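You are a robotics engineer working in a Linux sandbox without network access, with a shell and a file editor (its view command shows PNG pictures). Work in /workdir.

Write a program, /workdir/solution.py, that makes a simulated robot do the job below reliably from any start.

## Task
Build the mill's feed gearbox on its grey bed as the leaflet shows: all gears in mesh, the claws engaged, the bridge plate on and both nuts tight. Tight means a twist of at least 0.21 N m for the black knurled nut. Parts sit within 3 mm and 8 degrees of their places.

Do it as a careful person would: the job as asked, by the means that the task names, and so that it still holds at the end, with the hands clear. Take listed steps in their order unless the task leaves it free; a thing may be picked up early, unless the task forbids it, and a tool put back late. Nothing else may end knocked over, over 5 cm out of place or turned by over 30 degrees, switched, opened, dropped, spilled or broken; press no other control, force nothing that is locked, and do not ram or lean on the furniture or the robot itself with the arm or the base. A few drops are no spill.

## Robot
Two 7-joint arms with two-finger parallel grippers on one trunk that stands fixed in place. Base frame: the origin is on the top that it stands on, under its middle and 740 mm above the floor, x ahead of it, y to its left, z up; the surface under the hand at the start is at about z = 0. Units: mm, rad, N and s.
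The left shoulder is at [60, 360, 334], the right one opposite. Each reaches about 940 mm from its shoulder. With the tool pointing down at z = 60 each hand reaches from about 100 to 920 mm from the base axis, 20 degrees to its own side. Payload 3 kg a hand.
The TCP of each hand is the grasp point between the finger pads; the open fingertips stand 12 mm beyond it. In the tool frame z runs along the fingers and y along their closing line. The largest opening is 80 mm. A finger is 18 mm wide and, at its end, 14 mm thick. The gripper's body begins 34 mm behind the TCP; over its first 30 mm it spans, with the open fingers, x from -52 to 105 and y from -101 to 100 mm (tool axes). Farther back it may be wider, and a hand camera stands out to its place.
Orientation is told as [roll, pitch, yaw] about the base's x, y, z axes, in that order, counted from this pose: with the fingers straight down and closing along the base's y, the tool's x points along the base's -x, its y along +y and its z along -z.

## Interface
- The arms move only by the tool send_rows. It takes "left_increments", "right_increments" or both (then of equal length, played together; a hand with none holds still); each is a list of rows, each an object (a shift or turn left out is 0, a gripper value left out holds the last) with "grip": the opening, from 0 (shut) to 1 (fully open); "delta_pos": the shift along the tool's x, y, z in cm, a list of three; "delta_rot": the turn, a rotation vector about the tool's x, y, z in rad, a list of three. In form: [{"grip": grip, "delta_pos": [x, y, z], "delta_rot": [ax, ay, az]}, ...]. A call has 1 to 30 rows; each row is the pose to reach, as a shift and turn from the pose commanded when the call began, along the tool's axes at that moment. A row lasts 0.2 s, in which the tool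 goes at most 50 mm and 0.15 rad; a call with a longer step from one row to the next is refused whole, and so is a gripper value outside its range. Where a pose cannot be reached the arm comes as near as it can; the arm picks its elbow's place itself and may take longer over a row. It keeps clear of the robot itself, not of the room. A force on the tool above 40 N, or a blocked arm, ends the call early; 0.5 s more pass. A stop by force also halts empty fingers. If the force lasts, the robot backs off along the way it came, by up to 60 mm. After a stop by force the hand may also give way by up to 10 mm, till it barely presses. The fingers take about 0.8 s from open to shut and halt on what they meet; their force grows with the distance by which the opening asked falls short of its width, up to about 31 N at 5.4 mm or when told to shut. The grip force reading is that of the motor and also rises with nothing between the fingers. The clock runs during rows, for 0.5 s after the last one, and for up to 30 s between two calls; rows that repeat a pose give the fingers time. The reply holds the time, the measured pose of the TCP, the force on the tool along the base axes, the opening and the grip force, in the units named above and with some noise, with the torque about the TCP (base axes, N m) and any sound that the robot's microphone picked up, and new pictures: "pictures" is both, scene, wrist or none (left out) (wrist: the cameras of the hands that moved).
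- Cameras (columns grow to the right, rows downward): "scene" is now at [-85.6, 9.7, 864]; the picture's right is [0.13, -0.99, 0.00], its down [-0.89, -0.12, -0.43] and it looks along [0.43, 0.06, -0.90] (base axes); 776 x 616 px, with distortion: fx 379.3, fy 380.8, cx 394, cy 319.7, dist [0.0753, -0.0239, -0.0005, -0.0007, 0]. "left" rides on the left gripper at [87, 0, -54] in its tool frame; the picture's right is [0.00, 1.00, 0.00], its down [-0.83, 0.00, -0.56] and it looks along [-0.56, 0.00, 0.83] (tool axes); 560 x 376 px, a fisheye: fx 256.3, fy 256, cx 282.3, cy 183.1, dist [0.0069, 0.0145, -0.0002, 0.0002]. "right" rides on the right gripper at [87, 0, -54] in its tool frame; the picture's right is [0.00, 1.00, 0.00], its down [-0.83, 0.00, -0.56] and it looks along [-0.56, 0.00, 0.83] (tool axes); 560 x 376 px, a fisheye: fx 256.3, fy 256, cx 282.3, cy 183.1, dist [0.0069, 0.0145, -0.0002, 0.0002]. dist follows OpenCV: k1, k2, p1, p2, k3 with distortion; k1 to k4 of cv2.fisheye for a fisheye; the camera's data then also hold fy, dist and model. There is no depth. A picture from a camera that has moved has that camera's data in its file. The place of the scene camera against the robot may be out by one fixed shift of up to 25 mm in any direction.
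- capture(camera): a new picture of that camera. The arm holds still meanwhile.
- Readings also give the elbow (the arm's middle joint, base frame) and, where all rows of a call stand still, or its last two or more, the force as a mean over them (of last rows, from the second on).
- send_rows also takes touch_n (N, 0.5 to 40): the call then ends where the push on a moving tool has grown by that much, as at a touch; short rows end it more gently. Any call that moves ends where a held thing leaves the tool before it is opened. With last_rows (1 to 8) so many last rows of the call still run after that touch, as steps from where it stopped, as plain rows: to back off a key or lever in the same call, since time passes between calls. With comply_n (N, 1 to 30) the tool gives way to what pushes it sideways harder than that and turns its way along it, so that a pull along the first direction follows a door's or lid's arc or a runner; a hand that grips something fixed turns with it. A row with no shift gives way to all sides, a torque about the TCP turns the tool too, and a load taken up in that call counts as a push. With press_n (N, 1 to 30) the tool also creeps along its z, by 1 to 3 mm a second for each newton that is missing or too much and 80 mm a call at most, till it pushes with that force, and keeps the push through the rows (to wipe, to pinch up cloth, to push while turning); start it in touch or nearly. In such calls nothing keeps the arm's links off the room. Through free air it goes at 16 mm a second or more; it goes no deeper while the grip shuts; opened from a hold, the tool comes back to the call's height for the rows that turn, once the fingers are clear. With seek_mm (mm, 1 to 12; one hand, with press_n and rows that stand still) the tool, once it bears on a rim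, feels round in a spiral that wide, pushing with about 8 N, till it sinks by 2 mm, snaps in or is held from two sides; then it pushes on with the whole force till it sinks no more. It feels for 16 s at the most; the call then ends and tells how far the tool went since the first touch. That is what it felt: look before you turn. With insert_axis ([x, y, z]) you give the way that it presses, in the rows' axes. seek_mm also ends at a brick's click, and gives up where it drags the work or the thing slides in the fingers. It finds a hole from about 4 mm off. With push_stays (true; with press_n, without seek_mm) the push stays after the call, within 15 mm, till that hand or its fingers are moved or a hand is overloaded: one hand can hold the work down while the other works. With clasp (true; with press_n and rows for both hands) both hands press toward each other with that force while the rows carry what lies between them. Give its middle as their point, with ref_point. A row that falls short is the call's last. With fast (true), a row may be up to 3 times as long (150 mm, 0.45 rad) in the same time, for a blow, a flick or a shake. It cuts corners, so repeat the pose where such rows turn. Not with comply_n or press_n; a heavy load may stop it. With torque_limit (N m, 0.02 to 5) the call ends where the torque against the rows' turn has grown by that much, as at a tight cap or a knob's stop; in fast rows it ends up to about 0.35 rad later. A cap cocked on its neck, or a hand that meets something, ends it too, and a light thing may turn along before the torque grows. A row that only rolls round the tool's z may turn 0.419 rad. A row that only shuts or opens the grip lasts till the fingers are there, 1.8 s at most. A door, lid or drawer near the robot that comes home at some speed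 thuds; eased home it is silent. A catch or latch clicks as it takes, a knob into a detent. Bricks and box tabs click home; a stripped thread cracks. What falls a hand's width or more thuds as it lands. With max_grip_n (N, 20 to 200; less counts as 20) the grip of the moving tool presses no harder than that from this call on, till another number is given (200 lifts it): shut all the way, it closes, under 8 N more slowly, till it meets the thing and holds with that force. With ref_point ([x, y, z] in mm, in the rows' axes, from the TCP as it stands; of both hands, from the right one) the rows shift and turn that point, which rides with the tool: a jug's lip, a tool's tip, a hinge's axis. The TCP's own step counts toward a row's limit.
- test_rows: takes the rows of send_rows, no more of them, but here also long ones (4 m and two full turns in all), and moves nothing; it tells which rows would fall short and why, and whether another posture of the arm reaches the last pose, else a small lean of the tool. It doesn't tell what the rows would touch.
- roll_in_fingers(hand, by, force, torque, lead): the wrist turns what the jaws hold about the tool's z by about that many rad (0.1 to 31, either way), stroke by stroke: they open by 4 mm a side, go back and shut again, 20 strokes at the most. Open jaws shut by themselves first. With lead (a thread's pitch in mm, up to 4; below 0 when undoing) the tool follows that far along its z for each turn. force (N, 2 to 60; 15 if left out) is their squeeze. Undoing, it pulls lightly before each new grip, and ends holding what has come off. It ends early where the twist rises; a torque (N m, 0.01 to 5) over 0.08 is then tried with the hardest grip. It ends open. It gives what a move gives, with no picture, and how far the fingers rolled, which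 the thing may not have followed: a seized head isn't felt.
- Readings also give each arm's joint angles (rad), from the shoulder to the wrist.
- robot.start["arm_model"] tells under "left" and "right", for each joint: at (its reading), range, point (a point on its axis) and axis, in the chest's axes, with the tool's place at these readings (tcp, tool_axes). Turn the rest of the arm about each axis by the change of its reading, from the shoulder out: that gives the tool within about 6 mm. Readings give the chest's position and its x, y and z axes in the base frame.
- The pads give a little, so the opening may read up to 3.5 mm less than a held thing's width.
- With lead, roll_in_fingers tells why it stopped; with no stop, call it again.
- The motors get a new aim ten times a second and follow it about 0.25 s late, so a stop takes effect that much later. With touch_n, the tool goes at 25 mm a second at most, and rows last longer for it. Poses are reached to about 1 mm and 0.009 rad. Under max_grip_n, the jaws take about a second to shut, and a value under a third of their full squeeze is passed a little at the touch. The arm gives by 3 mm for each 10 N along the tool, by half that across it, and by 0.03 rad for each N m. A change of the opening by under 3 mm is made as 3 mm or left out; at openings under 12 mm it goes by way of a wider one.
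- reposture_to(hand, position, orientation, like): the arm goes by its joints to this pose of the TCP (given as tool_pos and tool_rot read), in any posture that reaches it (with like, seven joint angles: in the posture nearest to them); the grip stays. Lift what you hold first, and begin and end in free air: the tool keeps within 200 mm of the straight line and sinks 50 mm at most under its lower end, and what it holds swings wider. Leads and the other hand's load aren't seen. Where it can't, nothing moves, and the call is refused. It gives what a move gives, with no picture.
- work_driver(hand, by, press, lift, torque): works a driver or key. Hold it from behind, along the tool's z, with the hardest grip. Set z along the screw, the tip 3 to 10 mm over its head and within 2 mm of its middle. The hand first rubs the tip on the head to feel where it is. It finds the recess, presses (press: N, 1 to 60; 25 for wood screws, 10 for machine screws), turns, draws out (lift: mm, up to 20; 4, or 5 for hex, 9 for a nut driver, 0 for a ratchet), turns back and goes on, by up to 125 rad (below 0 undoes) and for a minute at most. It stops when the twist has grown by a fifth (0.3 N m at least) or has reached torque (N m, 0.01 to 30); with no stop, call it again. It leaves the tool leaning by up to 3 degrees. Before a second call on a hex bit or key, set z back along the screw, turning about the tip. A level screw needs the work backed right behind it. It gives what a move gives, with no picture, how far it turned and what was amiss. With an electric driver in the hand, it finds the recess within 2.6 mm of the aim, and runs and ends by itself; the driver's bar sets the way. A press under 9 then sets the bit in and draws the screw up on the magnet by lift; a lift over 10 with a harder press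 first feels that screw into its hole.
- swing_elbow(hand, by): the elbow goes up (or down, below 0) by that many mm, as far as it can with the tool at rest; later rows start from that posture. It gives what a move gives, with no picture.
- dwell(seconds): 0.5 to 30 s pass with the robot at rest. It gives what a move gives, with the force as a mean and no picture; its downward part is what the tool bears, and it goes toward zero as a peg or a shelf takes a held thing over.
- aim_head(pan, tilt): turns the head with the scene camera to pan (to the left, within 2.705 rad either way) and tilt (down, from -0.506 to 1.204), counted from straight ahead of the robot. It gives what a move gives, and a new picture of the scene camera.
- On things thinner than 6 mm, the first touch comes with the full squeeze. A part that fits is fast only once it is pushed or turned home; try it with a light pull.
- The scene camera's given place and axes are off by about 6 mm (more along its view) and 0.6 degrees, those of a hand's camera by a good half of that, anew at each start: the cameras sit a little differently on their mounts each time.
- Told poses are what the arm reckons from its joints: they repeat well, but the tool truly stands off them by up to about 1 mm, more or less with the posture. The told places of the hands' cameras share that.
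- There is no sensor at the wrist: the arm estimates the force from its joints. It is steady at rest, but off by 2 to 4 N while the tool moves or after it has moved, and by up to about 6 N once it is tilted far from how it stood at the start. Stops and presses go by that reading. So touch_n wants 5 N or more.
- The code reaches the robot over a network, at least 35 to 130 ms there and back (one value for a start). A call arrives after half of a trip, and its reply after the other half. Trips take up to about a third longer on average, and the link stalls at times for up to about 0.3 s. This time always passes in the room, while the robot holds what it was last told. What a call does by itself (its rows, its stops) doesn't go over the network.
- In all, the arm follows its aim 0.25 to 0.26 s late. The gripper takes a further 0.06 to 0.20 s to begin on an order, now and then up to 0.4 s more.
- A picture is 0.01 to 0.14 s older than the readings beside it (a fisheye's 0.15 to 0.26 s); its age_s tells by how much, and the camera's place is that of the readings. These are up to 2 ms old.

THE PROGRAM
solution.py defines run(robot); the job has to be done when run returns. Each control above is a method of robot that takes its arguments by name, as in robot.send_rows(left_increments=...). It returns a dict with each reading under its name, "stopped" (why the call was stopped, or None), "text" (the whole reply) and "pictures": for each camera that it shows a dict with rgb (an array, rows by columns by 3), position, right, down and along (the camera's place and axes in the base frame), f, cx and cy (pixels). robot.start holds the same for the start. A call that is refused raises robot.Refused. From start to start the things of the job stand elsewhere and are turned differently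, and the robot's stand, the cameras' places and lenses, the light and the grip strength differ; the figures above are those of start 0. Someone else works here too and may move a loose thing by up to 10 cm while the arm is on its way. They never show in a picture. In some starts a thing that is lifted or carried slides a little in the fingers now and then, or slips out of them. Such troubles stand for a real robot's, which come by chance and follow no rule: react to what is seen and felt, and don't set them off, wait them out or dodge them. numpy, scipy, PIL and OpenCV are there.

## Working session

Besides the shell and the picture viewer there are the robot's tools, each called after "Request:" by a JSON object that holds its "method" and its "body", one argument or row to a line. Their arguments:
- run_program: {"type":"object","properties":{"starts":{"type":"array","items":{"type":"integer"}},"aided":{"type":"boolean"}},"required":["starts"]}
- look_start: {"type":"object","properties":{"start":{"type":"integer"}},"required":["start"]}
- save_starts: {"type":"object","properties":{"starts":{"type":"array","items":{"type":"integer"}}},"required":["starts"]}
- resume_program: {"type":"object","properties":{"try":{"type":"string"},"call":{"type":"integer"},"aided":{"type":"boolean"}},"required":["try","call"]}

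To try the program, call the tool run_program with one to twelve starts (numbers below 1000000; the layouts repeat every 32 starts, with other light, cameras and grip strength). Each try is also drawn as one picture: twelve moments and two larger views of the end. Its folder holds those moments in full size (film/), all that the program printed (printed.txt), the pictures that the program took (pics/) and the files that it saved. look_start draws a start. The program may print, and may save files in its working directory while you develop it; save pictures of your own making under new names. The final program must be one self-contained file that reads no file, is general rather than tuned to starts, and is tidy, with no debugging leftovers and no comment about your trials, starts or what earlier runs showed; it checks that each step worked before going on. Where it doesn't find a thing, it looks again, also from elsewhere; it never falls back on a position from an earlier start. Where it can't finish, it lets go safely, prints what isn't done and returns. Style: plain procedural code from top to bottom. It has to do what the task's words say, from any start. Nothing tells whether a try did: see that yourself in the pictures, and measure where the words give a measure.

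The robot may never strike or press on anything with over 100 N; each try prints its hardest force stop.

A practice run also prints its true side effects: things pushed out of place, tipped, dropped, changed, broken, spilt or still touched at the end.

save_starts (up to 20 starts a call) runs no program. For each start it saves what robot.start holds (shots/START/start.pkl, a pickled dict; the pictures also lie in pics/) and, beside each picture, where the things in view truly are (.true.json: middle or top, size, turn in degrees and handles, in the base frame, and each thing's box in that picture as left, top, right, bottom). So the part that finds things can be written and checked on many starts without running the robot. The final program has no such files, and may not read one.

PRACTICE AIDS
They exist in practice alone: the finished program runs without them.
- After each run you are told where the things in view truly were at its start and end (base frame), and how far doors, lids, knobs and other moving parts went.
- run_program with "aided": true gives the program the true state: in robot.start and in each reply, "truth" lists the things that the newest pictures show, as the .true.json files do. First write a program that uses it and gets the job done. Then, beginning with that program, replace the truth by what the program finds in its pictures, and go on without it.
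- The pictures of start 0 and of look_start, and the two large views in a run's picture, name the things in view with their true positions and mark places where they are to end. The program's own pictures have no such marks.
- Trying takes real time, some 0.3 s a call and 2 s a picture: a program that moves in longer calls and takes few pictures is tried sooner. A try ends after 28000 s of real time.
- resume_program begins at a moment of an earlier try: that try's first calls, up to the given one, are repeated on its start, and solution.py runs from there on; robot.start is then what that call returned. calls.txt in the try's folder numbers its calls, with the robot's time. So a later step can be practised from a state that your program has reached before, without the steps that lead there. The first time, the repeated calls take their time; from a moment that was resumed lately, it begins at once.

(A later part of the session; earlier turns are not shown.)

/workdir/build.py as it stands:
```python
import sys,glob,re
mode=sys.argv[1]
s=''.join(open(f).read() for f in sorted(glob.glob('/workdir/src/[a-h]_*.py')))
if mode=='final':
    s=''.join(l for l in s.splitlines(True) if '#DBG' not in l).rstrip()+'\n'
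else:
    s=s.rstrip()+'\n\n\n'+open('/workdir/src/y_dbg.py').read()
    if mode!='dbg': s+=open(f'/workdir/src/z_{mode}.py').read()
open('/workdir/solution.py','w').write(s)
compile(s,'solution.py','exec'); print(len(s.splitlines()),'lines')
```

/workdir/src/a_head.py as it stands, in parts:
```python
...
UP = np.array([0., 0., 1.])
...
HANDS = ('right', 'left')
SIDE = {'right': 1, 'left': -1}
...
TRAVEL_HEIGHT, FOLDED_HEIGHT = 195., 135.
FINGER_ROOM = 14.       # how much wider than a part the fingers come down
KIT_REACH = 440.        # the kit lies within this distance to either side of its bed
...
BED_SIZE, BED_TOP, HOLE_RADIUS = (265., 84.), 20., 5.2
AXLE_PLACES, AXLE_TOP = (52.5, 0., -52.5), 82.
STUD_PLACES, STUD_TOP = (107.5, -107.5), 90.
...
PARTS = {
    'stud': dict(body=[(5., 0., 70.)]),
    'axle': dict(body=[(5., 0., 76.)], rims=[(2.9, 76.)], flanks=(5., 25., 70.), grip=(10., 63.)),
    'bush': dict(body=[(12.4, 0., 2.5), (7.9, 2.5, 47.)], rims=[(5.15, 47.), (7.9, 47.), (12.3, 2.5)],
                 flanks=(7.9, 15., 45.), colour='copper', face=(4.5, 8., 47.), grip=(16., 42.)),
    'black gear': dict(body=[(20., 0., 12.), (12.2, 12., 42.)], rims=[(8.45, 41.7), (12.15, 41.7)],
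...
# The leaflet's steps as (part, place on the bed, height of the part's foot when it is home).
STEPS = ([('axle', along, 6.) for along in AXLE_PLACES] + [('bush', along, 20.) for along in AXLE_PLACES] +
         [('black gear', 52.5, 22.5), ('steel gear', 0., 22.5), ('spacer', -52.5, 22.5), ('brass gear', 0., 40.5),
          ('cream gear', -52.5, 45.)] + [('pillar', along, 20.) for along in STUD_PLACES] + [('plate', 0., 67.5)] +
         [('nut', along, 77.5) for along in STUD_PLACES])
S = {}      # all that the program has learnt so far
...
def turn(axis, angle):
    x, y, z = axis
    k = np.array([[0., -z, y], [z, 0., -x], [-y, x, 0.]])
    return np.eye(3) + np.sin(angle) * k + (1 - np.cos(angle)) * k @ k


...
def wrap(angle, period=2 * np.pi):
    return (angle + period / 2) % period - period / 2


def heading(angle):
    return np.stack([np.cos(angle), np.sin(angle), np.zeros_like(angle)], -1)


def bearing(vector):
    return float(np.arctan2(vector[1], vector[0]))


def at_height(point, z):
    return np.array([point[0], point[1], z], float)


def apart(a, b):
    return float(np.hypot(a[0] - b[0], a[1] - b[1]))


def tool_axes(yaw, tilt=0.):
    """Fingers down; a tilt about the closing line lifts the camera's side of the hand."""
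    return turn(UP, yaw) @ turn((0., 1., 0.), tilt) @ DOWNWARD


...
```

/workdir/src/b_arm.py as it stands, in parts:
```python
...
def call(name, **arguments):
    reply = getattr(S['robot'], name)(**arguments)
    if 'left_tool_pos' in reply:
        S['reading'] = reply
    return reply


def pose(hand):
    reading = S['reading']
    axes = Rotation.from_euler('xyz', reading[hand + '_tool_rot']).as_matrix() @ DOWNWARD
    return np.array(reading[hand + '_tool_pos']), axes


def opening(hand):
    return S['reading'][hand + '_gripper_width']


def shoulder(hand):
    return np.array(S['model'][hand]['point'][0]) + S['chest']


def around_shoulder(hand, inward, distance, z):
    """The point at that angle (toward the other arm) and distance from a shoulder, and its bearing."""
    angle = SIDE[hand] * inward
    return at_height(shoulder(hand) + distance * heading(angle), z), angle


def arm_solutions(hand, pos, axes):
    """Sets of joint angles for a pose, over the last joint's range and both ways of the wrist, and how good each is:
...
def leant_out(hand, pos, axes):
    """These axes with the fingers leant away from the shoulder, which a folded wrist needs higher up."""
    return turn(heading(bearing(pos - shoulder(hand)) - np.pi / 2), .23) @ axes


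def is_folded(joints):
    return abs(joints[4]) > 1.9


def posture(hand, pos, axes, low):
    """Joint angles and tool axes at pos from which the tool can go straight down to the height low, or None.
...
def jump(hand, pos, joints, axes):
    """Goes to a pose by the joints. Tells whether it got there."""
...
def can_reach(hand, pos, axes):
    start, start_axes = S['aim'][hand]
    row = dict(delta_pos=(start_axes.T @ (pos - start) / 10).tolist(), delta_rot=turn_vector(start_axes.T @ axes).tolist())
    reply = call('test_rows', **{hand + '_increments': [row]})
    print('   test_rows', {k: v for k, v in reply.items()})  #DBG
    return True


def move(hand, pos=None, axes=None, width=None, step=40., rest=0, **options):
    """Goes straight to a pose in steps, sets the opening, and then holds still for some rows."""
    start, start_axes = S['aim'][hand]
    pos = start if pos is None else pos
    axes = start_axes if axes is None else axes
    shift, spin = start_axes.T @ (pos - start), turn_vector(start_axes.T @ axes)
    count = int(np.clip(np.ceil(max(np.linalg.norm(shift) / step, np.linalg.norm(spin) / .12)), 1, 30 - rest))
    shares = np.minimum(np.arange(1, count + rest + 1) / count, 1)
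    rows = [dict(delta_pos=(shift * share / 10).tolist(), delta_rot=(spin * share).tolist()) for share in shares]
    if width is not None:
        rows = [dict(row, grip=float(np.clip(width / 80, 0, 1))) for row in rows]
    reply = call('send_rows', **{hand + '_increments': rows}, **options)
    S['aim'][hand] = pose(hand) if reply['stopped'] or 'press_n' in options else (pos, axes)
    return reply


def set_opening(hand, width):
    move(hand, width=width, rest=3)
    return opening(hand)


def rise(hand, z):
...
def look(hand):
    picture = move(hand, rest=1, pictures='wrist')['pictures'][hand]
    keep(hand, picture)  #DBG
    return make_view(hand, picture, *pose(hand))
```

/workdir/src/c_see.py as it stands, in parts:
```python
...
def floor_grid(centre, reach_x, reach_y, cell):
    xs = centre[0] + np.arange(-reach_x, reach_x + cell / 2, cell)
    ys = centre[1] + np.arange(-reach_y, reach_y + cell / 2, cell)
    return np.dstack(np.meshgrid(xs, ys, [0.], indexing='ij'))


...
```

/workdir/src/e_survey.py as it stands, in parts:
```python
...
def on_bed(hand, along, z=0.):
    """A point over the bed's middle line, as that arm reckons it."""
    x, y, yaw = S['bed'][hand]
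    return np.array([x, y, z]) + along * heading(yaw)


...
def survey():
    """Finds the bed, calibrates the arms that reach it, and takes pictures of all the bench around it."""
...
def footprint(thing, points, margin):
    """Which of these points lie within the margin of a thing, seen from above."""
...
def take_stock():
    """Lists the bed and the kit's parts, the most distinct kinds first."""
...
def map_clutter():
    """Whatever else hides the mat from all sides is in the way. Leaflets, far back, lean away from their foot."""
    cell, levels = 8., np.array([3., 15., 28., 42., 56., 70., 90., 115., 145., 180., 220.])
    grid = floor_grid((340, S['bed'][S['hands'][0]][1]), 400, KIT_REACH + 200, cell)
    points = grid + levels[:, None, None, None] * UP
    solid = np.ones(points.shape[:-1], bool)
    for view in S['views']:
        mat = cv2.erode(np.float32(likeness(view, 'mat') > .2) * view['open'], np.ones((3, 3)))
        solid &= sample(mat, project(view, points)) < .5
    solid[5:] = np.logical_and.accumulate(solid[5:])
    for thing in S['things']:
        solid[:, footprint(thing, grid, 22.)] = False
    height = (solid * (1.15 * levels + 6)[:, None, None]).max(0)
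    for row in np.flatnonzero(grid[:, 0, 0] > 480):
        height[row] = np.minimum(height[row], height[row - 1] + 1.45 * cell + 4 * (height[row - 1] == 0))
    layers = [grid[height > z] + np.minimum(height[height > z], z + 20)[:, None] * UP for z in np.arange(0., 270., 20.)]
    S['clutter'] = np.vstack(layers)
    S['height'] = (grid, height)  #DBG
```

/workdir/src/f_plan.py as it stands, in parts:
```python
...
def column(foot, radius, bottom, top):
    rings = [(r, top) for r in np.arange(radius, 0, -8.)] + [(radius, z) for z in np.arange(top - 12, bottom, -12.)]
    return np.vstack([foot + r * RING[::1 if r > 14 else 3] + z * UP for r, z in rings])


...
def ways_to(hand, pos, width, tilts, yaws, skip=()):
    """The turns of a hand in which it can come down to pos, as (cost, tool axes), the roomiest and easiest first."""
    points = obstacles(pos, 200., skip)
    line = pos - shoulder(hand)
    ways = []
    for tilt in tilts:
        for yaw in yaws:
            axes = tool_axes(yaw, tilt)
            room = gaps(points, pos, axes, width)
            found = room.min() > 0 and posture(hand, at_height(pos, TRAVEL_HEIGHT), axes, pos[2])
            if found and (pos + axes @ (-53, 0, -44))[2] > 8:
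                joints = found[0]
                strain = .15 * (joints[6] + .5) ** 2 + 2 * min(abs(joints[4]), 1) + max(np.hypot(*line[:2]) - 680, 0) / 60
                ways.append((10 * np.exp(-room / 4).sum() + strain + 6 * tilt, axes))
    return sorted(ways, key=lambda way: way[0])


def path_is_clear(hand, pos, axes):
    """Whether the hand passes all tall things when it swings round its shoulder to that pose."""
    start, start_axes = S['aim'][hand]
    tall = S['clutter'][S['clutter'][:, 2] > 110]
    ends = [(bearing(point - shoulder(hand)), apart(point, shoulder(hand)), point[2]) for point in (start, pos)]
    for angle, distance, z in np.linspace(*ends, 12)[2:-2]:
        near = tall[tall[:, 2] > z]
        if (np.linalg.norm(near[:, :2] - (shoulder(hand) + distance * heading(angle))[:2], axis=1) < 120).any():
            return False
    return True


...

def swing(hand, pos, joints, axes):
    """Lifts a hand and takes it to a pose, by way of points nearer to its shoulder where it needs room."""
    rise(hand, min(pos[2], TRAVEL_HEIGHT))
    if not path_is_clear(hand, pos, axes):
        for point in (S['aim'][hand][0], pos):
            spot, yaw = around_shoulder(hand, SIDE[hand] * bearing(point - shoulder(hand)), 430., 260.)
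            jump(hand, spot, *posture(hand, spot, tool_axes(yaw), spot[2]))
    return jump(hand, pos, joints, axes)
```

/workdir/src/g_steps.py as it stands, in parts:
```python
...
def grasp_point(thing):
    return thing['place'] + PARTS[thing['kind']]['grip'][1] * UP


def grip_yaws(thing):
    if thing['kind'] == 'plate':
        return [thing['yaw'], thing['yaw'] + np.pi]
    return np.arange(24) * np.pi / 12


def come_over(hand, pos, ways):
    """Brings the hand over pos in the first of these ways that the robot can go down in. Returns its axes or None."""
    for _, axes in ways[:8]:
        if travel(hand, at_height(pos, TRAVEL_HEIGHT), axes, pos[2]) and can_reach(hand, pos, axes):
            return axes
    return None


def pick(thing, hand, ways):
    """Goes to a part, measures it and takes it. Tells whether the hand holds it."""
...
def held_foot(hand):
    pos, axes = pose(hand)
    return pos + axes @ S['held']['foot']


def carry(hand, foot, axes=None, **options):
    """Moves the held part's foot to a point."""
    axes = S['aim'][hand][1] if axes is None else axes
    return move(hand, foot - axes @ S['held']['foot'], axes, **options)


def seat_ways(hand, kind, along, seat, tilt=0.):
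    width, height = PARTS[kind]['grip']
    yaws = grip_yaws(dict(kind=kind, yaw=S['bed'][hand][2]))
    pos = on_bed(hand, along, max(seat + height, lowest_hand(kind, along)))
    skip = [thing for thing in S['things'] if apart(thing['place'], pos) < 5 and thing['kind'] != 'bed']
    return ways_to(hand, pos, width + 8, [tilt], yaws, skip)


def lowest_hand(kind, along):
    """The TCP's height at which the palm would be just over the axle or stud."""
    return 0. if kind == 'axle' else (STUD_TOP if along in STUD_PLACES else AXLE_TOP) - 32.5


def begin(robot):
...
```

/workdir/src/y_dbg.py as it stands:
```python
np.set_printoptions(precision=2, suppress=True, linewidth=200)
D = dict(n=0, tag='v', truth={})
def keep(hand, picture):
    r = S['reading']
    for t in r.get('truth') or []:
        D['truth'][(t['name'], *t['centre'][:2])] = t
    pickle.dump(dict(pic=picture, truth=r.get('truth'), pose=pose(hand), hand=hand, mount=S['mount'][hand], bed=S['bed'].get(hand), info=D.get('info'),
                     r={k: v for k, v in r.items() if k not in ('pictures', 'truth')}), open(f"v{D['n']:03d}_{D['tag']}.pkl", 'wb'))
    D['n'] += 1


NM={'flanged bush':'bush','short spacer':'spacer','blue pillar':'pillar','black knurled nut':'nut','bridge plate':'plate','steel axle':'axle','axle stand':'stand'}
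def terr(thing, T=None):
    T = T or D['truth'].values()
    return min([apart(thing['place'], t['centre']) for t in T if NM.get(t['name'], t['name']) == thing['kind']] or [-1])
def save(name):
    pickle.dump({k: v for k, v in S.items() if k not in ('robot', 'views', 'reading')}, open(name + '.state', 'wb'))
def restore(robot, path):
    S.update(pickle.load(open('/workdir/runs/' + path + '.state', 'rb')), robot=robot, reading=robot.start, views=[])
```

View /workdir/tmp/m.png

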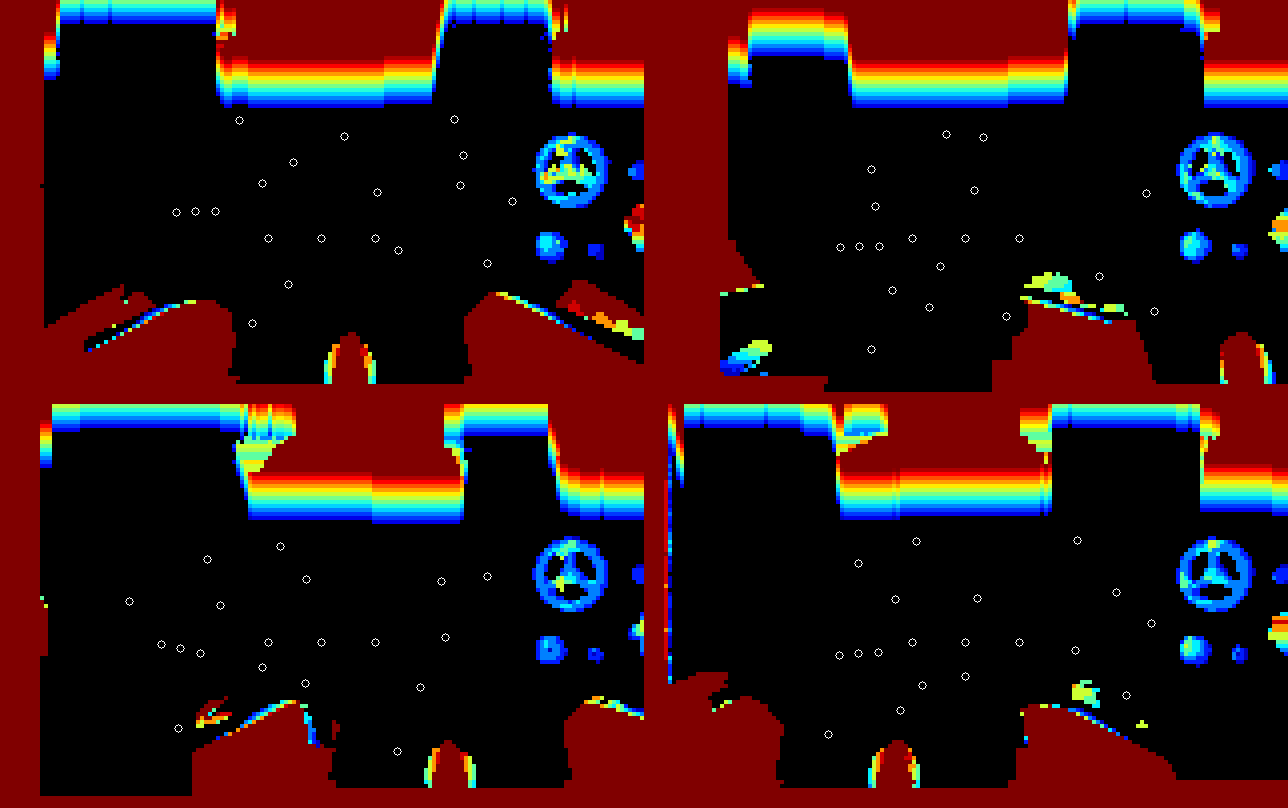

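View /workdir/tmp/m2.png

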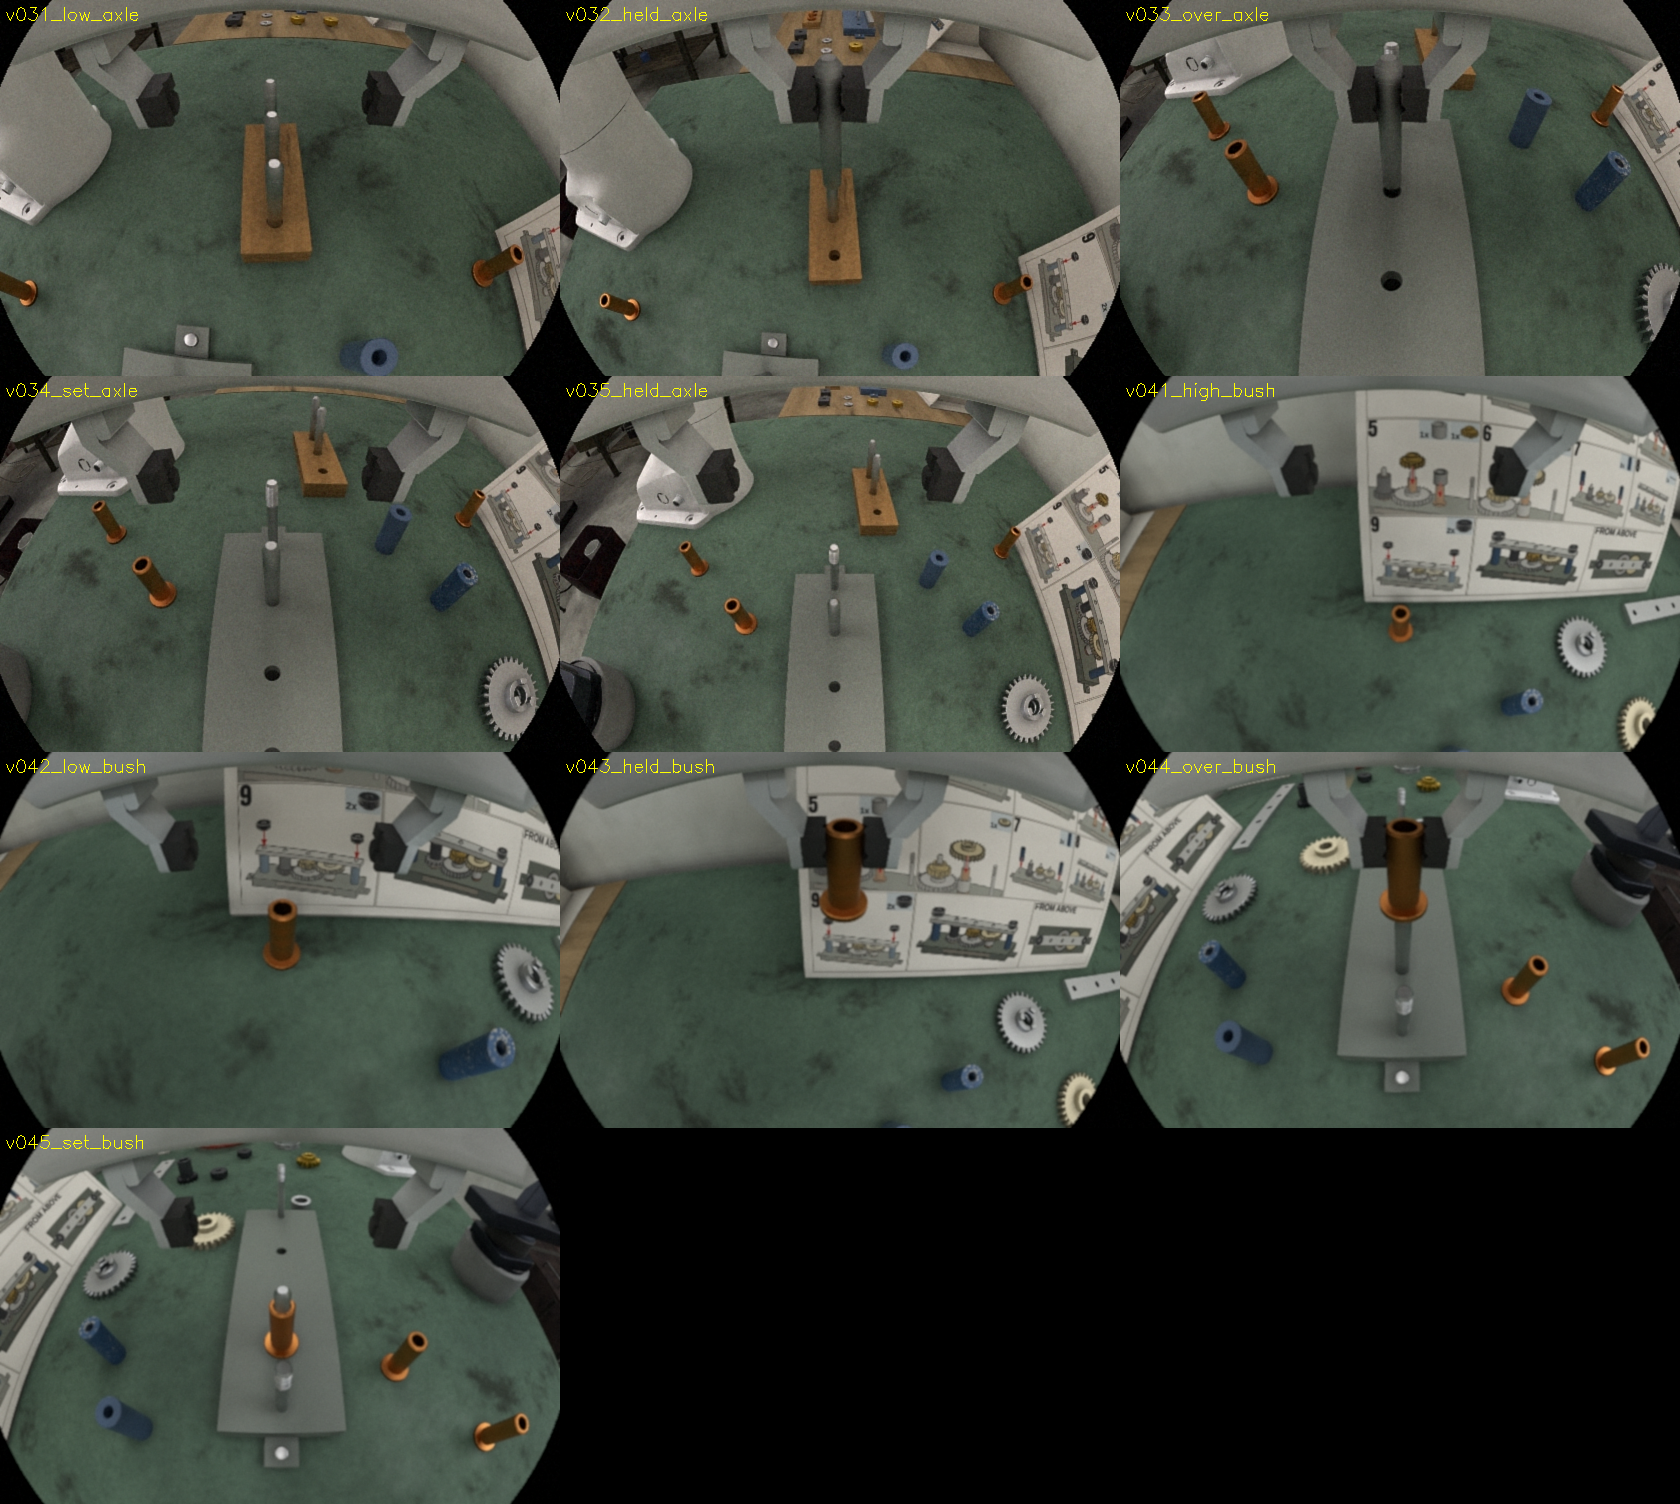

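```bash
cd /workdir; python3 - <<'EOF'
p='/workdir/src/e_survey.py'
s=open(p).read()
s=s.replace("grid = floor_grid((340, S['bed'][S['hands'][0]][1]), 400, KIT_REACH + 200, cell)","grid = floor_grid((480, S['bed'][S['hands'][0]][1]), 256, KIT_REACH + 200, cell)")
s=s.replace("""    for thing in S['things']:
        solid[:, footprint(thing, grid, 22.)] = False
""","""    for thing in S['things']:
        solid[:, footprint(thing, grid, 22.)] = False
    for hand in HANDS:
        solid[3:, np.linalg.norm(grid - at_height(shoulder(hand), 0), axis=2) < 260] = False
""")
s=s.replace("    S['clutter'] = np.vstack(layers)\n","""    feet = [(S['chest'], 60.)] + [(shoulder(hand) - (back, 0, 0), radius) for hand in HANDS for back, radius in ((0, 70.), (70, 90.))]
    S['clutter'] = np.vstack(layers + [column(at_height(foot, 0), radius, 0., 150.) for foot, radius in feet])
""")
open(p,'w').write(s)
p='/workdir/src/b_arm.py'
s=open(p).read()
old=s[s.index("    reply = call('test_rows'"):s.index("def move(")]
s=s.replace(old,"""    text = call('test_rows', **{hand + '_increments': [row]})['text']
    if 'fall short' in text: print('   test_rows', pos, text[25:130])  #DBG
    return 'fall short' not in text


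""")
open(p,'w').write(s)
p='/workdir/src/f_plan.py'
s=open(p).read()
old=s[s.index("def swing("):]
new='''def in_the_open(hand, pos):
    """The point ahead of pos that is far enough from the robot's body for a move by the joints."""
    other = HANDS[1 - HANDS.index(hand)]
    x = pos[0]
    for centre, radius in ((shoulder(other), 295.), (S['chest'], 240.), (shoulder(hand), 195.)):
        if abs(pos[1] - centre[1]) < radius:
            x = max(x, centre[0] + np.sqrt(radius ** 2 - (pos[1] - centre[1]) ** 2))
    return np.array([x, pos[1], pos[2]])


def swing(hand, pos, joints, axes):
    """Lifts a hand and takes it to a pose, by way of other points where it needs room."""
    rise(hand, min(pos[2], TRAVEL_HEIGHT))
    start, end = in_the_open(hand, S['aim'][hand][0]), in_the_open(hand, pos)
    if apart(start, S['aim'][hand][0]) > 1:
        move(hand, start)
    if not path_is_clear(hand, end):
        for point in (start, end):
            spot, yaw = around_shoulder(hand, SIDE[hand] * bearing(point - shoulder(hand)), 430., 260.)
            jump(hand, spot, *posture(hand, spot, tool_axes(yaw), spot[2]))
    if not jump(hand, end, joints, axes):
        return False
    return apart(end, pos) < 1 or (can_reach(hand, pos, axes) and not move(hand, pos)['stopped'])


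'''
s=s.replace(old,new)
s=s.replace("def path_is_clear(hand, pos, axes):","def path_is_clear(hand, pos):").replace("    start, start_axes = S['aim'][hand]\n    tall = S['clutter'][S['clutter'][:, 2] > 110]","    start = S['aim'][hand][0]\n    tall = S['clutter'][S['clutter'][:, 2] > 150]")
s=s.replace("""max(np.hypot(*line[:2]) - 680, 0) / 60
""","""max(np.hypot(*line[:2]) - 680, 0) / 60
                strain += max(270 - apart(pos, shoulder(HANDS[1 - HANDS.index(hand)])), 0) / 15
""")
open(p,'w').write(s)
p='/workdir/src/a_head.py'
s=open(p).read()
s=s.replace("('axle', along, 6.)","('axle', along, 5.)").replace("-52.5), 82.","-52.5), 81.")
open(p,'w').write(s)
p='/workdir/src/g_steps.py'
s=open(p).read()
s=s.replace("- 32.5\n","- 32.\n")
open(p,'w').write(s)
EOF
cat > src/z_t1.py <<'EOF'
def short(r): return (r['stopped'] or '')[:40]
def tr(goal): return [(t['name'][:8],t['centre'],t['foot_top_z'],t['tilt'],t['yaw']) for t in S['reading']['truth'] if apart(t['centre'],goal)<10]
def run(robot):
    begin(robot)
    survey(); take_stock(); map_clutter(); save('survey')
    for n,(kind,along,seat) in enumerate(STEPS):
        for attempt in range(3):
            plans=[]
            for thing in S['things']:
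                if thing['kind']==kind and thing['loose']:
                    for hand in S['hands']:
                        a=ways_to(hand,grasp_point(thing),PARTS[kind]['grip'][0]+FINGER_ROOM,[0.],grip_yaws(thing),[thing])
                        b=seat_ways(hand,kind,along,seat)
                        if a and b: plans.append((a[0][0]+b[0][0],thing,hand,a,b))
            cost,thing,hand,a,b=min(plans,key=lambda p:p[0])
            print(kind,along,hand,thing['place'],'cost %.1f %.1f'%(a[0][0],b[0][0]),'t',S['reading']['t'])
            if pick(thing,hand,a): break
        else: return
        rise(hand,TRAVEL_HEIGHT)
        D['tag']='held_'+kind[:5]; look(hand)
        axes=come_over(hand,on_bed(hand,along,seat+PARTS[kind]['grip'][1]),b)
        entry=20 if kind=='axle' else 90 if along in STUD_PLACES or kind=='plate' else 81
        goal=on_bed(hand,along,entry+5)
        carry(hand,goal,axes,rest=2); print('   over',held_foot(hand)-goal)
        bottom=max(seat-2,lowest_hand(kind,along)-PARTS[kind]['grip'][1])
        for k,tw in enumerate((0,.5,.25,.75,.12,.62)):
            pitch=2.094 if kind=='brass gear' else 2*np.pi/PARTS[kind].get('teeth',1e9)
            if k: carry(hand,at_height(goal,held_foot(hand)[2]+3)); carry(hand,at_height(goal,held_foot(hand)[2]),turn(UP,wrap(tw*pitch,pitch))@axes)
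            r=carry(hand,at_height(goal,bottom),step=2,touch_n=8)
            print('   down',held_foot(hand)-at_height(goal,0),short(r),r[hand+'_wrist_force'],r[hand+'_torque'])
            if held_foot(hand)[2]<max(seat,bottom)+2 or kind=='nut': break
        if kind=='nut':
            save('nut%d'%n); print('nut at t',S['reading']['t']); look(hand); print(tr(goal)); return
        set_opening(hand,PARTS[kind]['grip'][0]+10)
        rise(hand,130); set_opening(hand,80)
        D['tag']='set_'+kind[:5]; look(hand)
        thing.update(place=on_bed(hand,along,seat),loose=False,yaw=S['bed'][hand][2])
        print('   truth',tr(goal))
        save(f'step{n}')
EOF
python3 build.py t1
```

```text
915 lines
```

Request:
{"method": "run_program", "body": {
  "starts": [32],
  "aided": true
}}

```text
start 32: the program crashed; ended at 210 s after 146 calls; force stops 0; side effects: fg axle0 is still touched; picture: runs/014_start32/film.png
truly, at the start (base frame, mm): steel axle middle [319.0, 351.0, 44.0], turned -88.0 degrees; flanged bush middle [502.0, 222.0, 24.0], turned -8.0 degrees; steel axle middle [321.0, 311.0, 44.0], turned -88.0 degrees; flanged bush middle [173.0, 123.0, 24.0], turned -66.0 degrees; steel axle middle [322.0, 271.0, 44.0], turned -88.0 degrees; flanged bush middle [94.0, 195.0, 24.0], turned 75.0 degrees; black gear middle [432.0, -227.0, 21.0], turned -122.0 degrees; steel gear middle [469.0, 13.0, 12.0], turned -164.0 degrees; brass gear middle [215.0, -275.0, 12.0], turned 147.0 degrees; short spacer middle [241.0, -96.0, 12.0], turned 103.0 degrees; cream gear middle [357.0, -55.0, 9.0], turned 50.0 degrees; blue pillar middle [417.0, 114.0, 24.0], turned -20.0 degrees; blue pillar middle [375.0, 176.0, 24.0], turned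 -37.0 degrees; bridge plate middle [503.0, -209.0, 5.0], turned 91.0 degrees; black knurled nut middle [372.0, -221.0, 9.0], turned 86.0 degrees; black knurled nut middle [339.0, -324.0, 9.0], turned -27.0 degrees
truly, at the end (base frame, mm): steel axle middle [266.0, 4.0, 58.0], turned -80.0 degrees; flanged bush middle [502.0, 222.0, 24.0], turned -8.0 degrees; steel axle middle [267.0, 57.0, 43.0], turned -79.0 degrees; flanged bush middle [173.0, 123.0, 24.0], turned -66.0 degrees; steel axle middle [267.0, 110.0, 43.0], turned -88.0 degrees; flanged bush middle [94.0, 195.0, 24.0], turned 75.0 degrees; black gear middle [432.0, -227.0, 21.0], turned -122.0 degrees; steel gear middle [469.0, 13.0, 12.0], turned -164.0 degrees; brass gear middle [215.0, -275.0, 12.0], turned 147.0 degrees; short spacer middle [241.0, -96.0, 12.0], turned 103.0 degrees; cream gear middle [357.0, -55.0, 9.0], turned 50.0 degrees; blue pillar middle [417.0, 114.0, 24.0], turned -20.0 degrees; blue pillar middle [375.0, 176.0, 24.0], turned -37.0 degrees; bridge plate middle [503.0, -209.0, 5.0], turned 91.0 degrees; black knurled nut middle [372.0, -221.0, 9.0], turned 86.0 degrees; black knurled nut middle [339.0, -324.0, 9.0], turned -27.0 degrees
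.2
   fit axle [322.37 270.81   6.  ] moved [1.2 1.4 0. ] score 0.91 truth 0.4
   grip axle right width 9.2 39.9 [-0.07  0.09  0.  ] [-0.07  0.09  0.  ] [-3.   -1.    2.21] [0.7, -2.0, 2.9]
   over [-0.23  0.18 -0.2 ]
   down [-0.23 -0.05  5.  ] stopped in row 11 (right hand): the forc [-0.2, -1.6, 2.2] [0.11, 0.06, 0.28]
   truth [('steel ax', [267.0, 110.0, 43.0], [5.0, 81.0], 0, -88.0)]
axle 0.0 right [320.   309.39   6.  ] cost 1.2 0.2 t 152.7
   fit axle [321.   310.59   6.  ] moved [1.  1.2 0. ] score 0.90 truth 0.4
   grip axle right width 9.2 39.8 [ 0.2  -0.29  0.8 ] [ 0.3  -0.09  0.5 ] [ 1.93 -0.52 -2.  ] [0.4, 0.0, 1.1]
   over [-0.02  0.37  0.  ]
   down [-0.05  0.14  4.9 ]  [-1.8, 0.0, 6.8] [-0.32, -0.08, 0.2]
   truth [('steel ax', [267.0, 58.0, 43.0], [5.0, 81.0], 0, -87.0)]
axle -52.5 left [318.83 349.38   6.  ] cost 2.0 0.2 t 181.8
   fit axle [318.73 350.28   6.  ] moved [-0.1  0.9  0. ] score 0.77 truth 0.4
   grip axle left width 9.2 40.5 [ 0.27 -0.18 -0.3 ] [ 0.27 -0.18 -0.2 ] [3.   2.01 3.59] [-1.5, 1.6, 2.3]
   refused left [267.17   4.89 195.  ] it found no way there; nothing moved
   refused left [267.17   4.89 195.  ] it found no way there; nothing moved
   refused left [267.17   4.89 195.  ] it found no way there; nothing moved
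   refused left [267.17   4.89 195.  ] it found no way there; nothing moved
   refused left [267.17   4.89 195.  ] it found no way there; nothing moved
   refused left [267.17   4.89 195.  ] it found no way there; nothing moved
   refused left [267.17   4.89 195.  ] it found no way there; nothing moved
   refused left [267.17   4.89 195.  ] it found no way there; nothing moved
   over [-0.45 -0.46 -0.32]
   down [-0.25  1.   16.08] stopped in row 7 (left hand): the force  [-0.9, 1.2, 3.0] [-0.23, -0.05, 0.2]
Traceback (most recent call last):
  File "solution.py", line 904, in run
    if k: carry(hand,at_height(goal,held_foot(hand)[2]+3)); carry(hand,at_height(goal,held_foot(hand)[2]),turn(UP,wrap(tw*pitch,pitch))@axes)
                                                                                                          ~~~~~~~~~~~~~~~~~~~~~~~~~~~~~^~~~~
ValueError: matmul: Input operand 1 does not have enough dimensions (has 0, gufunc core with signature (n?,k),(k,m?)->(n?,m?) requires 1)
```

```bash
cd /workdir; tail -22 runs/014_start32/calls.txt | cut -c1-60 | tr '\n' ';'; cat > src/z_t2.py <<'EOF'
def run(robot):
    restore(robot,'014_start32/step1')
    h='left'
    S['aim'][h]=pose(h); print(pose(h)[0],S['reading']['left_joint angles'])
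    p0,a0=pose(h); q0=np.array(S['reading']['left_joint angles'])
    for z in (195,260,330):
      for r in (340,430):
        for psi in (0,-1.5,-3):
            p,yaw=around_shoulder(h,.05,r,z)
            q,a=posture(h,p,tool_axes(yaw+psi),z)
            ok=jump(h,p,q,a)
            if ok:
                print('OK',z,r,psi,q,opening(h),S['reading']['t'])
                print('back',jump(h,p0,q0,a0),opening(h))
EOF
python3 build.py t2
```

```text
117 172.7 s send_rows;118 175.4 s send_rows;119 177.8 s send_rows;120 178.7 s send_rows;121 180.9 s send_rows;122 181.8 s send_rows;123 182.9 s send_rows;124 187.9 s reposture_to;125 192.3 s reposture_to;126 192.4 s test_rows;127 193.3 s send_rows;128 195.3 s send_rows;129 196.2 s send_rows;130 197.6 s send_rows;131 199.4 s send_rows;132 201.2 s send_rows;133 202.2 s send_rows;134 203.5 s send_rows;135 204.4 s send_rows;136 207.7 s send_rows;137 209.7 s send_rows;138 210.4 s send_rows;890 lines
```

Request:
{"method": "resume_program", "body": {
  "try": "014_start32",
  "call": 135
}}

```text
start 32: the program ran to its end; ended at 205 s after 18 calls; force stops 0; side effects: fg axle0 is still touched; picture: runs/015_start32/film.png
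truly, at the start (base frame, mm): steel axle middle [319.0, 351.0, 44.0], turned -88.0 degrees; flanged bush middle [502.0, 222.0, 24.0], turned -8.0 degrees; steel axle middle [321.0, 311.0, 44.0], turned -88.0 degrees; flanged bush middle [173.0, 123.0, 24.0], turned -66.0 degrees; steel axle middle [322.0, 271.0, 44.0], turned -88.0 degrees; flanged bush middle [94.0, 195.0, 24.0], turned 75.0 degrees; black gear middle [432.0, -227.0, 21.0], turned -122.0 degrees; steel gear middle [469.0, 13.0, 12.0], turned -164.0 degrees; brass gear middle [215.0, -275.0, 12.0], turned 147.0 degrees; short spacer middle [241.0, -96.0, 12.0], turned 103.0 degrees; cream gear middle [357.0, -55.0, 9.0], turned 50.0 degrees; blue pillar middle [417.0, 114.0, 24.0], turned -20.0 degrees; blue pillar middle [375.0, 176.0, 24.0], turned -37.0 degrees; bridge plate middle [503.0, -209.0, 5.0], turned 91.0 degrees; black knurled nut middle [372.0, -221.0, 9.0], turned 86.0 degrees; black knurled nut middle [339.0, -324.0, 9.0], turned -27.0 degrees
truly, at the end (base frame, mm): steel axle middle [324.0, 350.0, 171.0], turned -88.0 degrees; flanged bush middle [502.0, 222.0, 24.0], turned -8.0 degrees; steel axle middle [267.0, 58.0, 43.0], turned -87.0 degrees; flanged bush middle [173.0, 123.0, 24.0], turned -66.0 degrees; steel axle middle [267.0, 110.0, 43.0], turned -88.0 degrees; flanged bush middle [94.0, 195.0, 24.0], turned 75.0 degrees; black gear middle [432.0, -227.0, 21.0], turned -122.0 degrees; steel gear middle [469.0, 13.0, 12.0], turned -164.0 degrees; brass gear middle [215.0, -275.0, 12.0], turned 147.0 degrees; short spacer middle [241.0, -96.0, 12.0], turned 103.0 degrees; cream gear middle [357.0, -55.0, 9.0], turned 50.0 degrees; blue pillar middle [417.0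, 114.0, 24.0], turned -20.0 degrees; blue pillar middle [375.0, 176.0, 24.0], turned -37.0 degrees; bridge plate middle [503.0, -209.0, 5.0], turned 91.0 degrees; black knurled nut middle [372.0, -221.0, 9.0], turned 86.0 degrees; black knurled nut middle [339.0, -324.0, 9.0], turned -27.0 degrees
[318.5 349.8 194.9] [-0.852, -0.419, 0.641, 2.803, -2.513, -0.534, -0.75]
   refused left [399.48 342.81 195.  ] it found no way there; nothing moved
   refused left [399.48 342.81 195.  ] it found no way there; nothing moved
   refused left [399.48 342.81 195.  ] it found no way there; nothing moved
   refused left [489.36 338.31 195.  ] it found no way there; nothing moved
   refused left [489.36 338.31 195.  ] it found no way there; nothing moved
   refused left [489.36 338.31 195.  ] it found no way there; nothing moved
   refused left [399.48 342.81 260.  ] it found no way there; nothing moved
   refused left [399.48 342.81 260.  ] it found no way there; nothing moved
   refused left [399.48 342.81 260.  ] it found no way there; nothing moved
   refused left [489.36 338.31 260.  ] it found no way there; nothing moved
   refused left [489.36 338.31 260.  ] it found no way there; nothing moved
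   refused left [489.36 338.31 260.  ] it found no way there; nothing moved
   refused left [399.48 342.81 330.  ] it found no way there; nothing moved
   refused left [399.48 342.81 330.  ] it found no way there; nothing moved
   refused left [399.48 342.81 330.  ] it found no way there; nothing moved
   refused left [489.36 338.31 330.  ] it found no way there; nothing moved
   refused left [489.36 338.31 330.  ] it found no way there; nothing moved
   refused left [489.36 338.31 330.  ] it found no way there; nothing moved
```

```bash
cd /workdir; cat > src/z_t2.py <<'EOF'
def run(robot):
    restore(robot,'014_start32/step1')
    h='left'
    S['aim'][h]=pose(h); print(pose(h)[0],S['reading']['left_joint angles'])
    p0,a0=pose(h); q0=np.array(S['reading']['left_joint angles'])
    print('small',jump(h,p0+[0,10,0],q0,a0))
    p,yaw=around_shoulder(h,.05,340,230)
    a=turn(heading(yaw-np.pi/2),.42)@a0
    J,m=arm_solutions(h,p,a)
    for want in (-2.5,0,-1.6,-.8,0):
        k=np.argmin(np.abs(J[:,4]-want)+(m<100)*9)
        print(want,J[k],m[k],jump(h,p,J[k],a),S['reading']['left_joint angles'],S['reading']['t'])
    p,yaw=around_shoulder(h,.9,420,195)
    print(jump(h,p,*posture(h,p,tool_axes(yaw),195)),S['reading']['t'],opening(h))
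EOF
python3 build.py t2
```

```text
890 lines
```

Request:
{"method": "resume_program", "body": {
  "try": "014_start32",
  "call": 135
}}

```text
start 32: the program ran to its end; ended at 216 s after 7 calls; force stops 0; side effects: fg axle0 is still touched; picture: runs/016_start32/film.png
truly, at the start (base frame, mm): steel axle middle [319.0, 351.0, 44.0], turned -88.0 degrees; flanged bush middle [502.0, 222.0, 24.0], turned -8.0 degrees; steel axle middle [321.0, 311.0, 44.0], turned -88.0 degrees; flanged bush middle [173.0, 123.0, 24.0], turned -66.0 degrees; steel axle middle [322.0, 271.0, 44.0], turned -88.0 degrees; flanged bush middle [94.0, 195.0, 24.0], turned 75.0 degrees; black gear middle [432.0, -227.0, 21.0], turned -122.0 degrees; steel gear middle [469.0, 13.0, 12.0], turned -164.0 degrees; brass gear middle [215.0, -275.0, 12.0], turned 147.0 degrees; short spacer middle [241.0, -96.0, 12.0], turned 103.0 degrees; cream gear middle [357.0, -55.0, 9.0], turned 50.0 degrees; blue pillar middle [417.0, 114.0, 24.0], turned -20.0 degrees; blue pillar middle [375.0, 176.0, 24.0], turned -37.0 degrees; bridge plate middle [503.0, -209.0, 5.0], turned 91.0 degrees; black knurled nut middle [372.0, -221.0, 9.0], turned 86.0 degrees; black knurled nut middle [339.0, -324.0, 9.0], turned -27.0 degrees
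truly, at the end (base frame, mm): steel axle middle [320.0, 31.0, 170.0], turned 41.0 degrees; flanged bush middle [502.0, 222.0, 24.0], turned -8.0 degrees; steel axle middle [267.0, 58.0, 43.0], turned -87.0 degrees; flanged bush middle [173.0, 123.0, 24.0], turned -66.0 degrees; steel axle middle [267.0, 110.0, 43.0], turned -88.0 degrees; flanged bush middle [94.0, 195.0, 24.0], turned 75.0 degrees; black gear middle [432.0, -227.0, 21.0], turned -122.0 degrees; steel gear middle [469.0, 13.0, 12.0], turned -164.0 degrees; brass gear middle [215.0, -275.0, 12.0], turned 147.0 degrees; short spacer middle [241.0, -96.0, 12.0], turned 103.0 degrees; cream gear middle [357.0, -55.0, 9.0], turned 50.0 degrees; blue pillar middle [417.0, 114.0, 24.0], turned -20.0 degrees; blue pillar middle [375.0, 176.0, 24.0], turned -37.0 degrees; bridge plate middle [503.0, -209.0, 5.0], turned 91.0 degrees; black knurled nut middle [372.0, -221.0, 9.0], turned 86.0 degrees; black knurled nut middle [339.0, -324.0, 9.0], turned -27.0 degrees
[318.5 349.8 194.9] [-0.852, -0.419, 0.641, 2.803, -2.513, -0.534, -0.75]
small True
-2.5 [-0.03 -0.42 -0.16  2.81 -2.51 -0.13 -0.8 ] 303.7763280457655 True [-0.023, -0.426, -0.176, 2.824, -2.468, -0.131, -0.85] 207.3
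0 [ 0.14 -0.52 -0.49  3.   -1.81 -0.01 -1.7 ] 280.9631304333521 True [0.124, -0.518, -0.468, 2.99, -1.852, -0.017, -1.649] 209.2
-1.6 [ 0.14 -0.52 -0.49  3.   -1.81 -0.01 -1.7 ] 280.9631304333521 True [0.122, -0.517, -0.468, 2.99, -1.852, -0.017, -1.649] 209.9
-0.8 [ 0.14 -0.52 -0.49  3.   -1.81 -0.01 -1.7 ] 280.9631304333521 True [0.122, -0.517, -0.468, 2.99, -1.852, -0.017, -1.649] 210.7
0 [ 0.14 -0.52 -0.49  3.   -1.81 -0.01 -1.7 ] 280.9631304333521 True [0.122, -0.517, -0.468, 2.99, -1.852, -0.017, -1.649] 211.4
True 215.6 9.2
```

```bash
cd /workdir; python3 - <<'EOF'
p='/workdir/src/f_plan.py'
s=open(p).read()
s=s.replace("""    if not jump(hand, end, joints, axes):
        return False
""","""    now = S['reading'][hand + '_joint angles']
    if S['held'] and is_folded(now) != is_folded(joints):
        half_fold(hand, *((start, S['aim'][hand][1], now) if is_folded(now) else (end, axes, joints)))
    if not jump(hand, end, joints, axes):
        return False
""")
s=s.replace("def swing(",'''def half_fold(hand, pos, axes, joints):
    """With a part in the hand, the wrist folds or unfolds only by way of a pose that leans well out."""
    spot, _ = around_shoulder(hand, SIDE[hand] * bearing(pos - shoulder(hand)), 360., 240.)
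    axes = leant_out(hand, spot, leant_out(hand, spot, axes))
    choices, merit = arm_solutions(hand, spot, axes)
    jump(hand, spot, choices[np.argmin(np.abs(choices[:, 4] - 1.6 * np.sign(joints[4])) + 9 * (merit < 100))], axes)


def swing(''')
s=s.replace("2 * min(abs(joints[4]), 1)","1.5 * abs(joints[4])")
open(p,'w').write(s)
p='/workdir/src/b_arm.py'
s=open(p).read()
s=s.replace("return abs(joints[4]) > 1.9","return abs(joints[4]) > 2.")
open(p,'w').write(s)
EOF
sed -i "s/        entry=20 if/        if axes is None: return\n        entry=20 if/; s/        rise(hand,130); set_opening(hand,80)/        S['held']=None; rise(hand,130); set_opening(hand,80)/" src/z_t1.py; python3 build.py t1
```

```text
927 lines
```

Request:
{"method": "run_program", "body": {
  "starts": [32],
  "aided": true
}}

```text
start 32: the program ran to its end; ended at 538 s after 352 calls; force stops 0; side effects: none; picture: runs/017_start32/film.png
truly, at the start (base frame, mm): steel axle middle [319.0, 351.0, 44.0], turned -88.0 degrees; flanged bush middle [502.0, 222.0, 24.0], turned -8.0 degrees; steel axle middle [321.0, 311.0, 44.0], turned -88.0 degrees; flanged bush middle [173.0, 123.0, 24.0], turned -66.0 degrees; steel axle middle [322.0, 271.0, 44.0], turned -88.0 degrees; flanged bush middle [94.0, 195.0, 24.0], turned 75.0 degrees; black gear middle [432.0, -227.0, 21.0], turned -122.0 degrees; steel gear middle [469.0, 13.0, 12.0], turned -164.0 degrees; brass gear middle [215.0, -275.0, 12.0], turned 147.0 degrees; short spacer middle [241.0, -96.0, 12.0], turned 103.0 degrees; cream gear middle [357.0, -55.0, 9.0], turned 50.0 degrees; blue pillar middle [417.0, 114.0, 24.0], turned -20.0 degrees; blue pillar middle [375.0, 176.0, 24.0], turned -37.0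 degrees; bridge plate middle [503.0, -209.0, 5.0], turned 91.0 degrees; black knurled nut middle [372.0, -221.0, 9.0], turned 86.0 degrees; black knurled nut middle [339.0, -324.0, 9.0], turned -27.0 degrees
truly, at the end (base frame, mm): steel axle middle [267.0, 5.0, 43.0], turned -102.0 degrees; flanged bush middle [267.0, 110.0, 44.0], turned -98.0 degrees; steel axle middle [267.0, 57.0, 43.0], turned -88.0 degrees; flanged bush middle [267.0, 57.0, 44.0], turned 9.0 degrees; steel axle middle [267.0, 110.0, 43.0], turned -88.0 degrees; flanged bush middle [167.0, 225.0, 10.0], turned 119.0 degrees; black gear middle [267.0, 110.0, 45.0], turned -60.0 degrees; steel gear middle [267.0, 57.0, 36.0], turned 151.0 degrees; brass gear middle [215.0, -275.0, 12.0], turned 147.0 degrees; short spacer middle [267.0, 4.0, 32.0], turned 103.0 degrees; cream gear middle [357.0, -55.0, 9.0], turned 50.0 degrees; blue pillar middle [417.0, 114.0, 24.0], turned -20.0 degrees; blue pillar middle [375.0, 176.0, 24.0], turned -37.0 degrees; bridge plate middle [503.0, -209.0, 5.0], turned 91.0 degrees; black knurled nut middle [372.0, -221.0, 9.0], turned 86.0 degrees; black knurled nut middle [339.0, -324.0, 9.0], turned -27.0 degrees
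ow 1: joint 5 at its end (1 is at the shoulder); short by 59.0 mm and 0.07 rad; another postu
   test_rows [ 216.   -274.57   30.5 ] rt: row 1 (row 1: joint 5 at its end (1 is at the shoulder); short by 59.0 mm and 0.07 rad; another postu
   refused right [ 235.09 -274.57  195.  ] it found no way there; nothing moved
   test_rows [ 216.   -274.57  195.  ] rt: row 1 (row 1: the arm would meet the robot's body; short by 4.0 mm and 0.0 rad; another posture of th
   test_rows [ 216.   -274.57   30.5 ] rt: row 1 (row 1: the arm would meet the robot's body; short by 100.0 mm and 0.14 rad; no clear posture r
   test_rows [ 216.   -274.57   30.5 ] rt: row 1 (row 1: the arm would meet the robot's body; short by 100.0 mm and 0.14 rad; no clear posture r
brass gear 0.0 right [ 216.   -274.57    0.  ] cost 4.3 0.1 t 465.8
   test_rows [ 216.   -274.57   30.5 ] rt: row 1 (row 1: joint 5 at its end (1 is at the shoulder); short by 59.0 mm and 0.07 rad; another postu
   test_rows [ 216.   -274.57   30.5 ] rt: row 1 (row 1: joint 5 at its end (1 is at the shoulder); short by 59.0 mm and 0.07 rad; another postu
   refused right [ 235.09 -274.57  195.  ] it found no way there; nothing moved
   test_rows [ 216.   -274.57  195.  ] rt: row 1 (row 1: the arm would meet the robot's body; short by 4.0 mm and 0.0 rad; another posture of th
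   test_rows [ 216.   -274.57   30.5 ] rt: row 1 (row 1: the arm would meet the robot's body; short by 100.0 mm and 0.14 rad; no clear posture r
   test_rows [ 216.   -274.57   30.5 ] rt: row 1 (row 1: the arm would meet the robot's body; short by 100.0 mm and 0.14 rad; no clear posture r
brass gear 0.0 right [ 216.   -274.57    0.  ] cost 4.3 0.1 t 501.6
   test_rows [ 216.   -274.57   30.5 ] rt: row 1 (row 1: joint 5 at its end (1 is at the shoulder); short by 59.0 mm and 0.07 rad; another postu
   test_rows [ 216.   -274.57   30.5 ] rt: row 1 (row 1: joint 5 at its end (1 is at the shoulder); short by 59.0 mm and 0.07 rad; another postu
   refused right [ 235.09 -274.57  195.  ] it found no way there; nothing moved
   test_rows [ 216.   -274.57  195.  ] rt: row 1 (row 1: the arm would meet the robot's body; short by 4.0 mm and 0.0 rad; another posture of th
   test_rows [ 216.   -274.57   30.5 ] rt: row 1 (row 1: the arm would meet the robot's body; short by 100.0 mm and 0.14 rad; no clear posture r
   test_rows [ 216.   -274.57   30.5 ] rt: row 1 (row 1: the arm would meet the robot's body; short by 100.0 mm and 0.14 rad; no clear posture r
```

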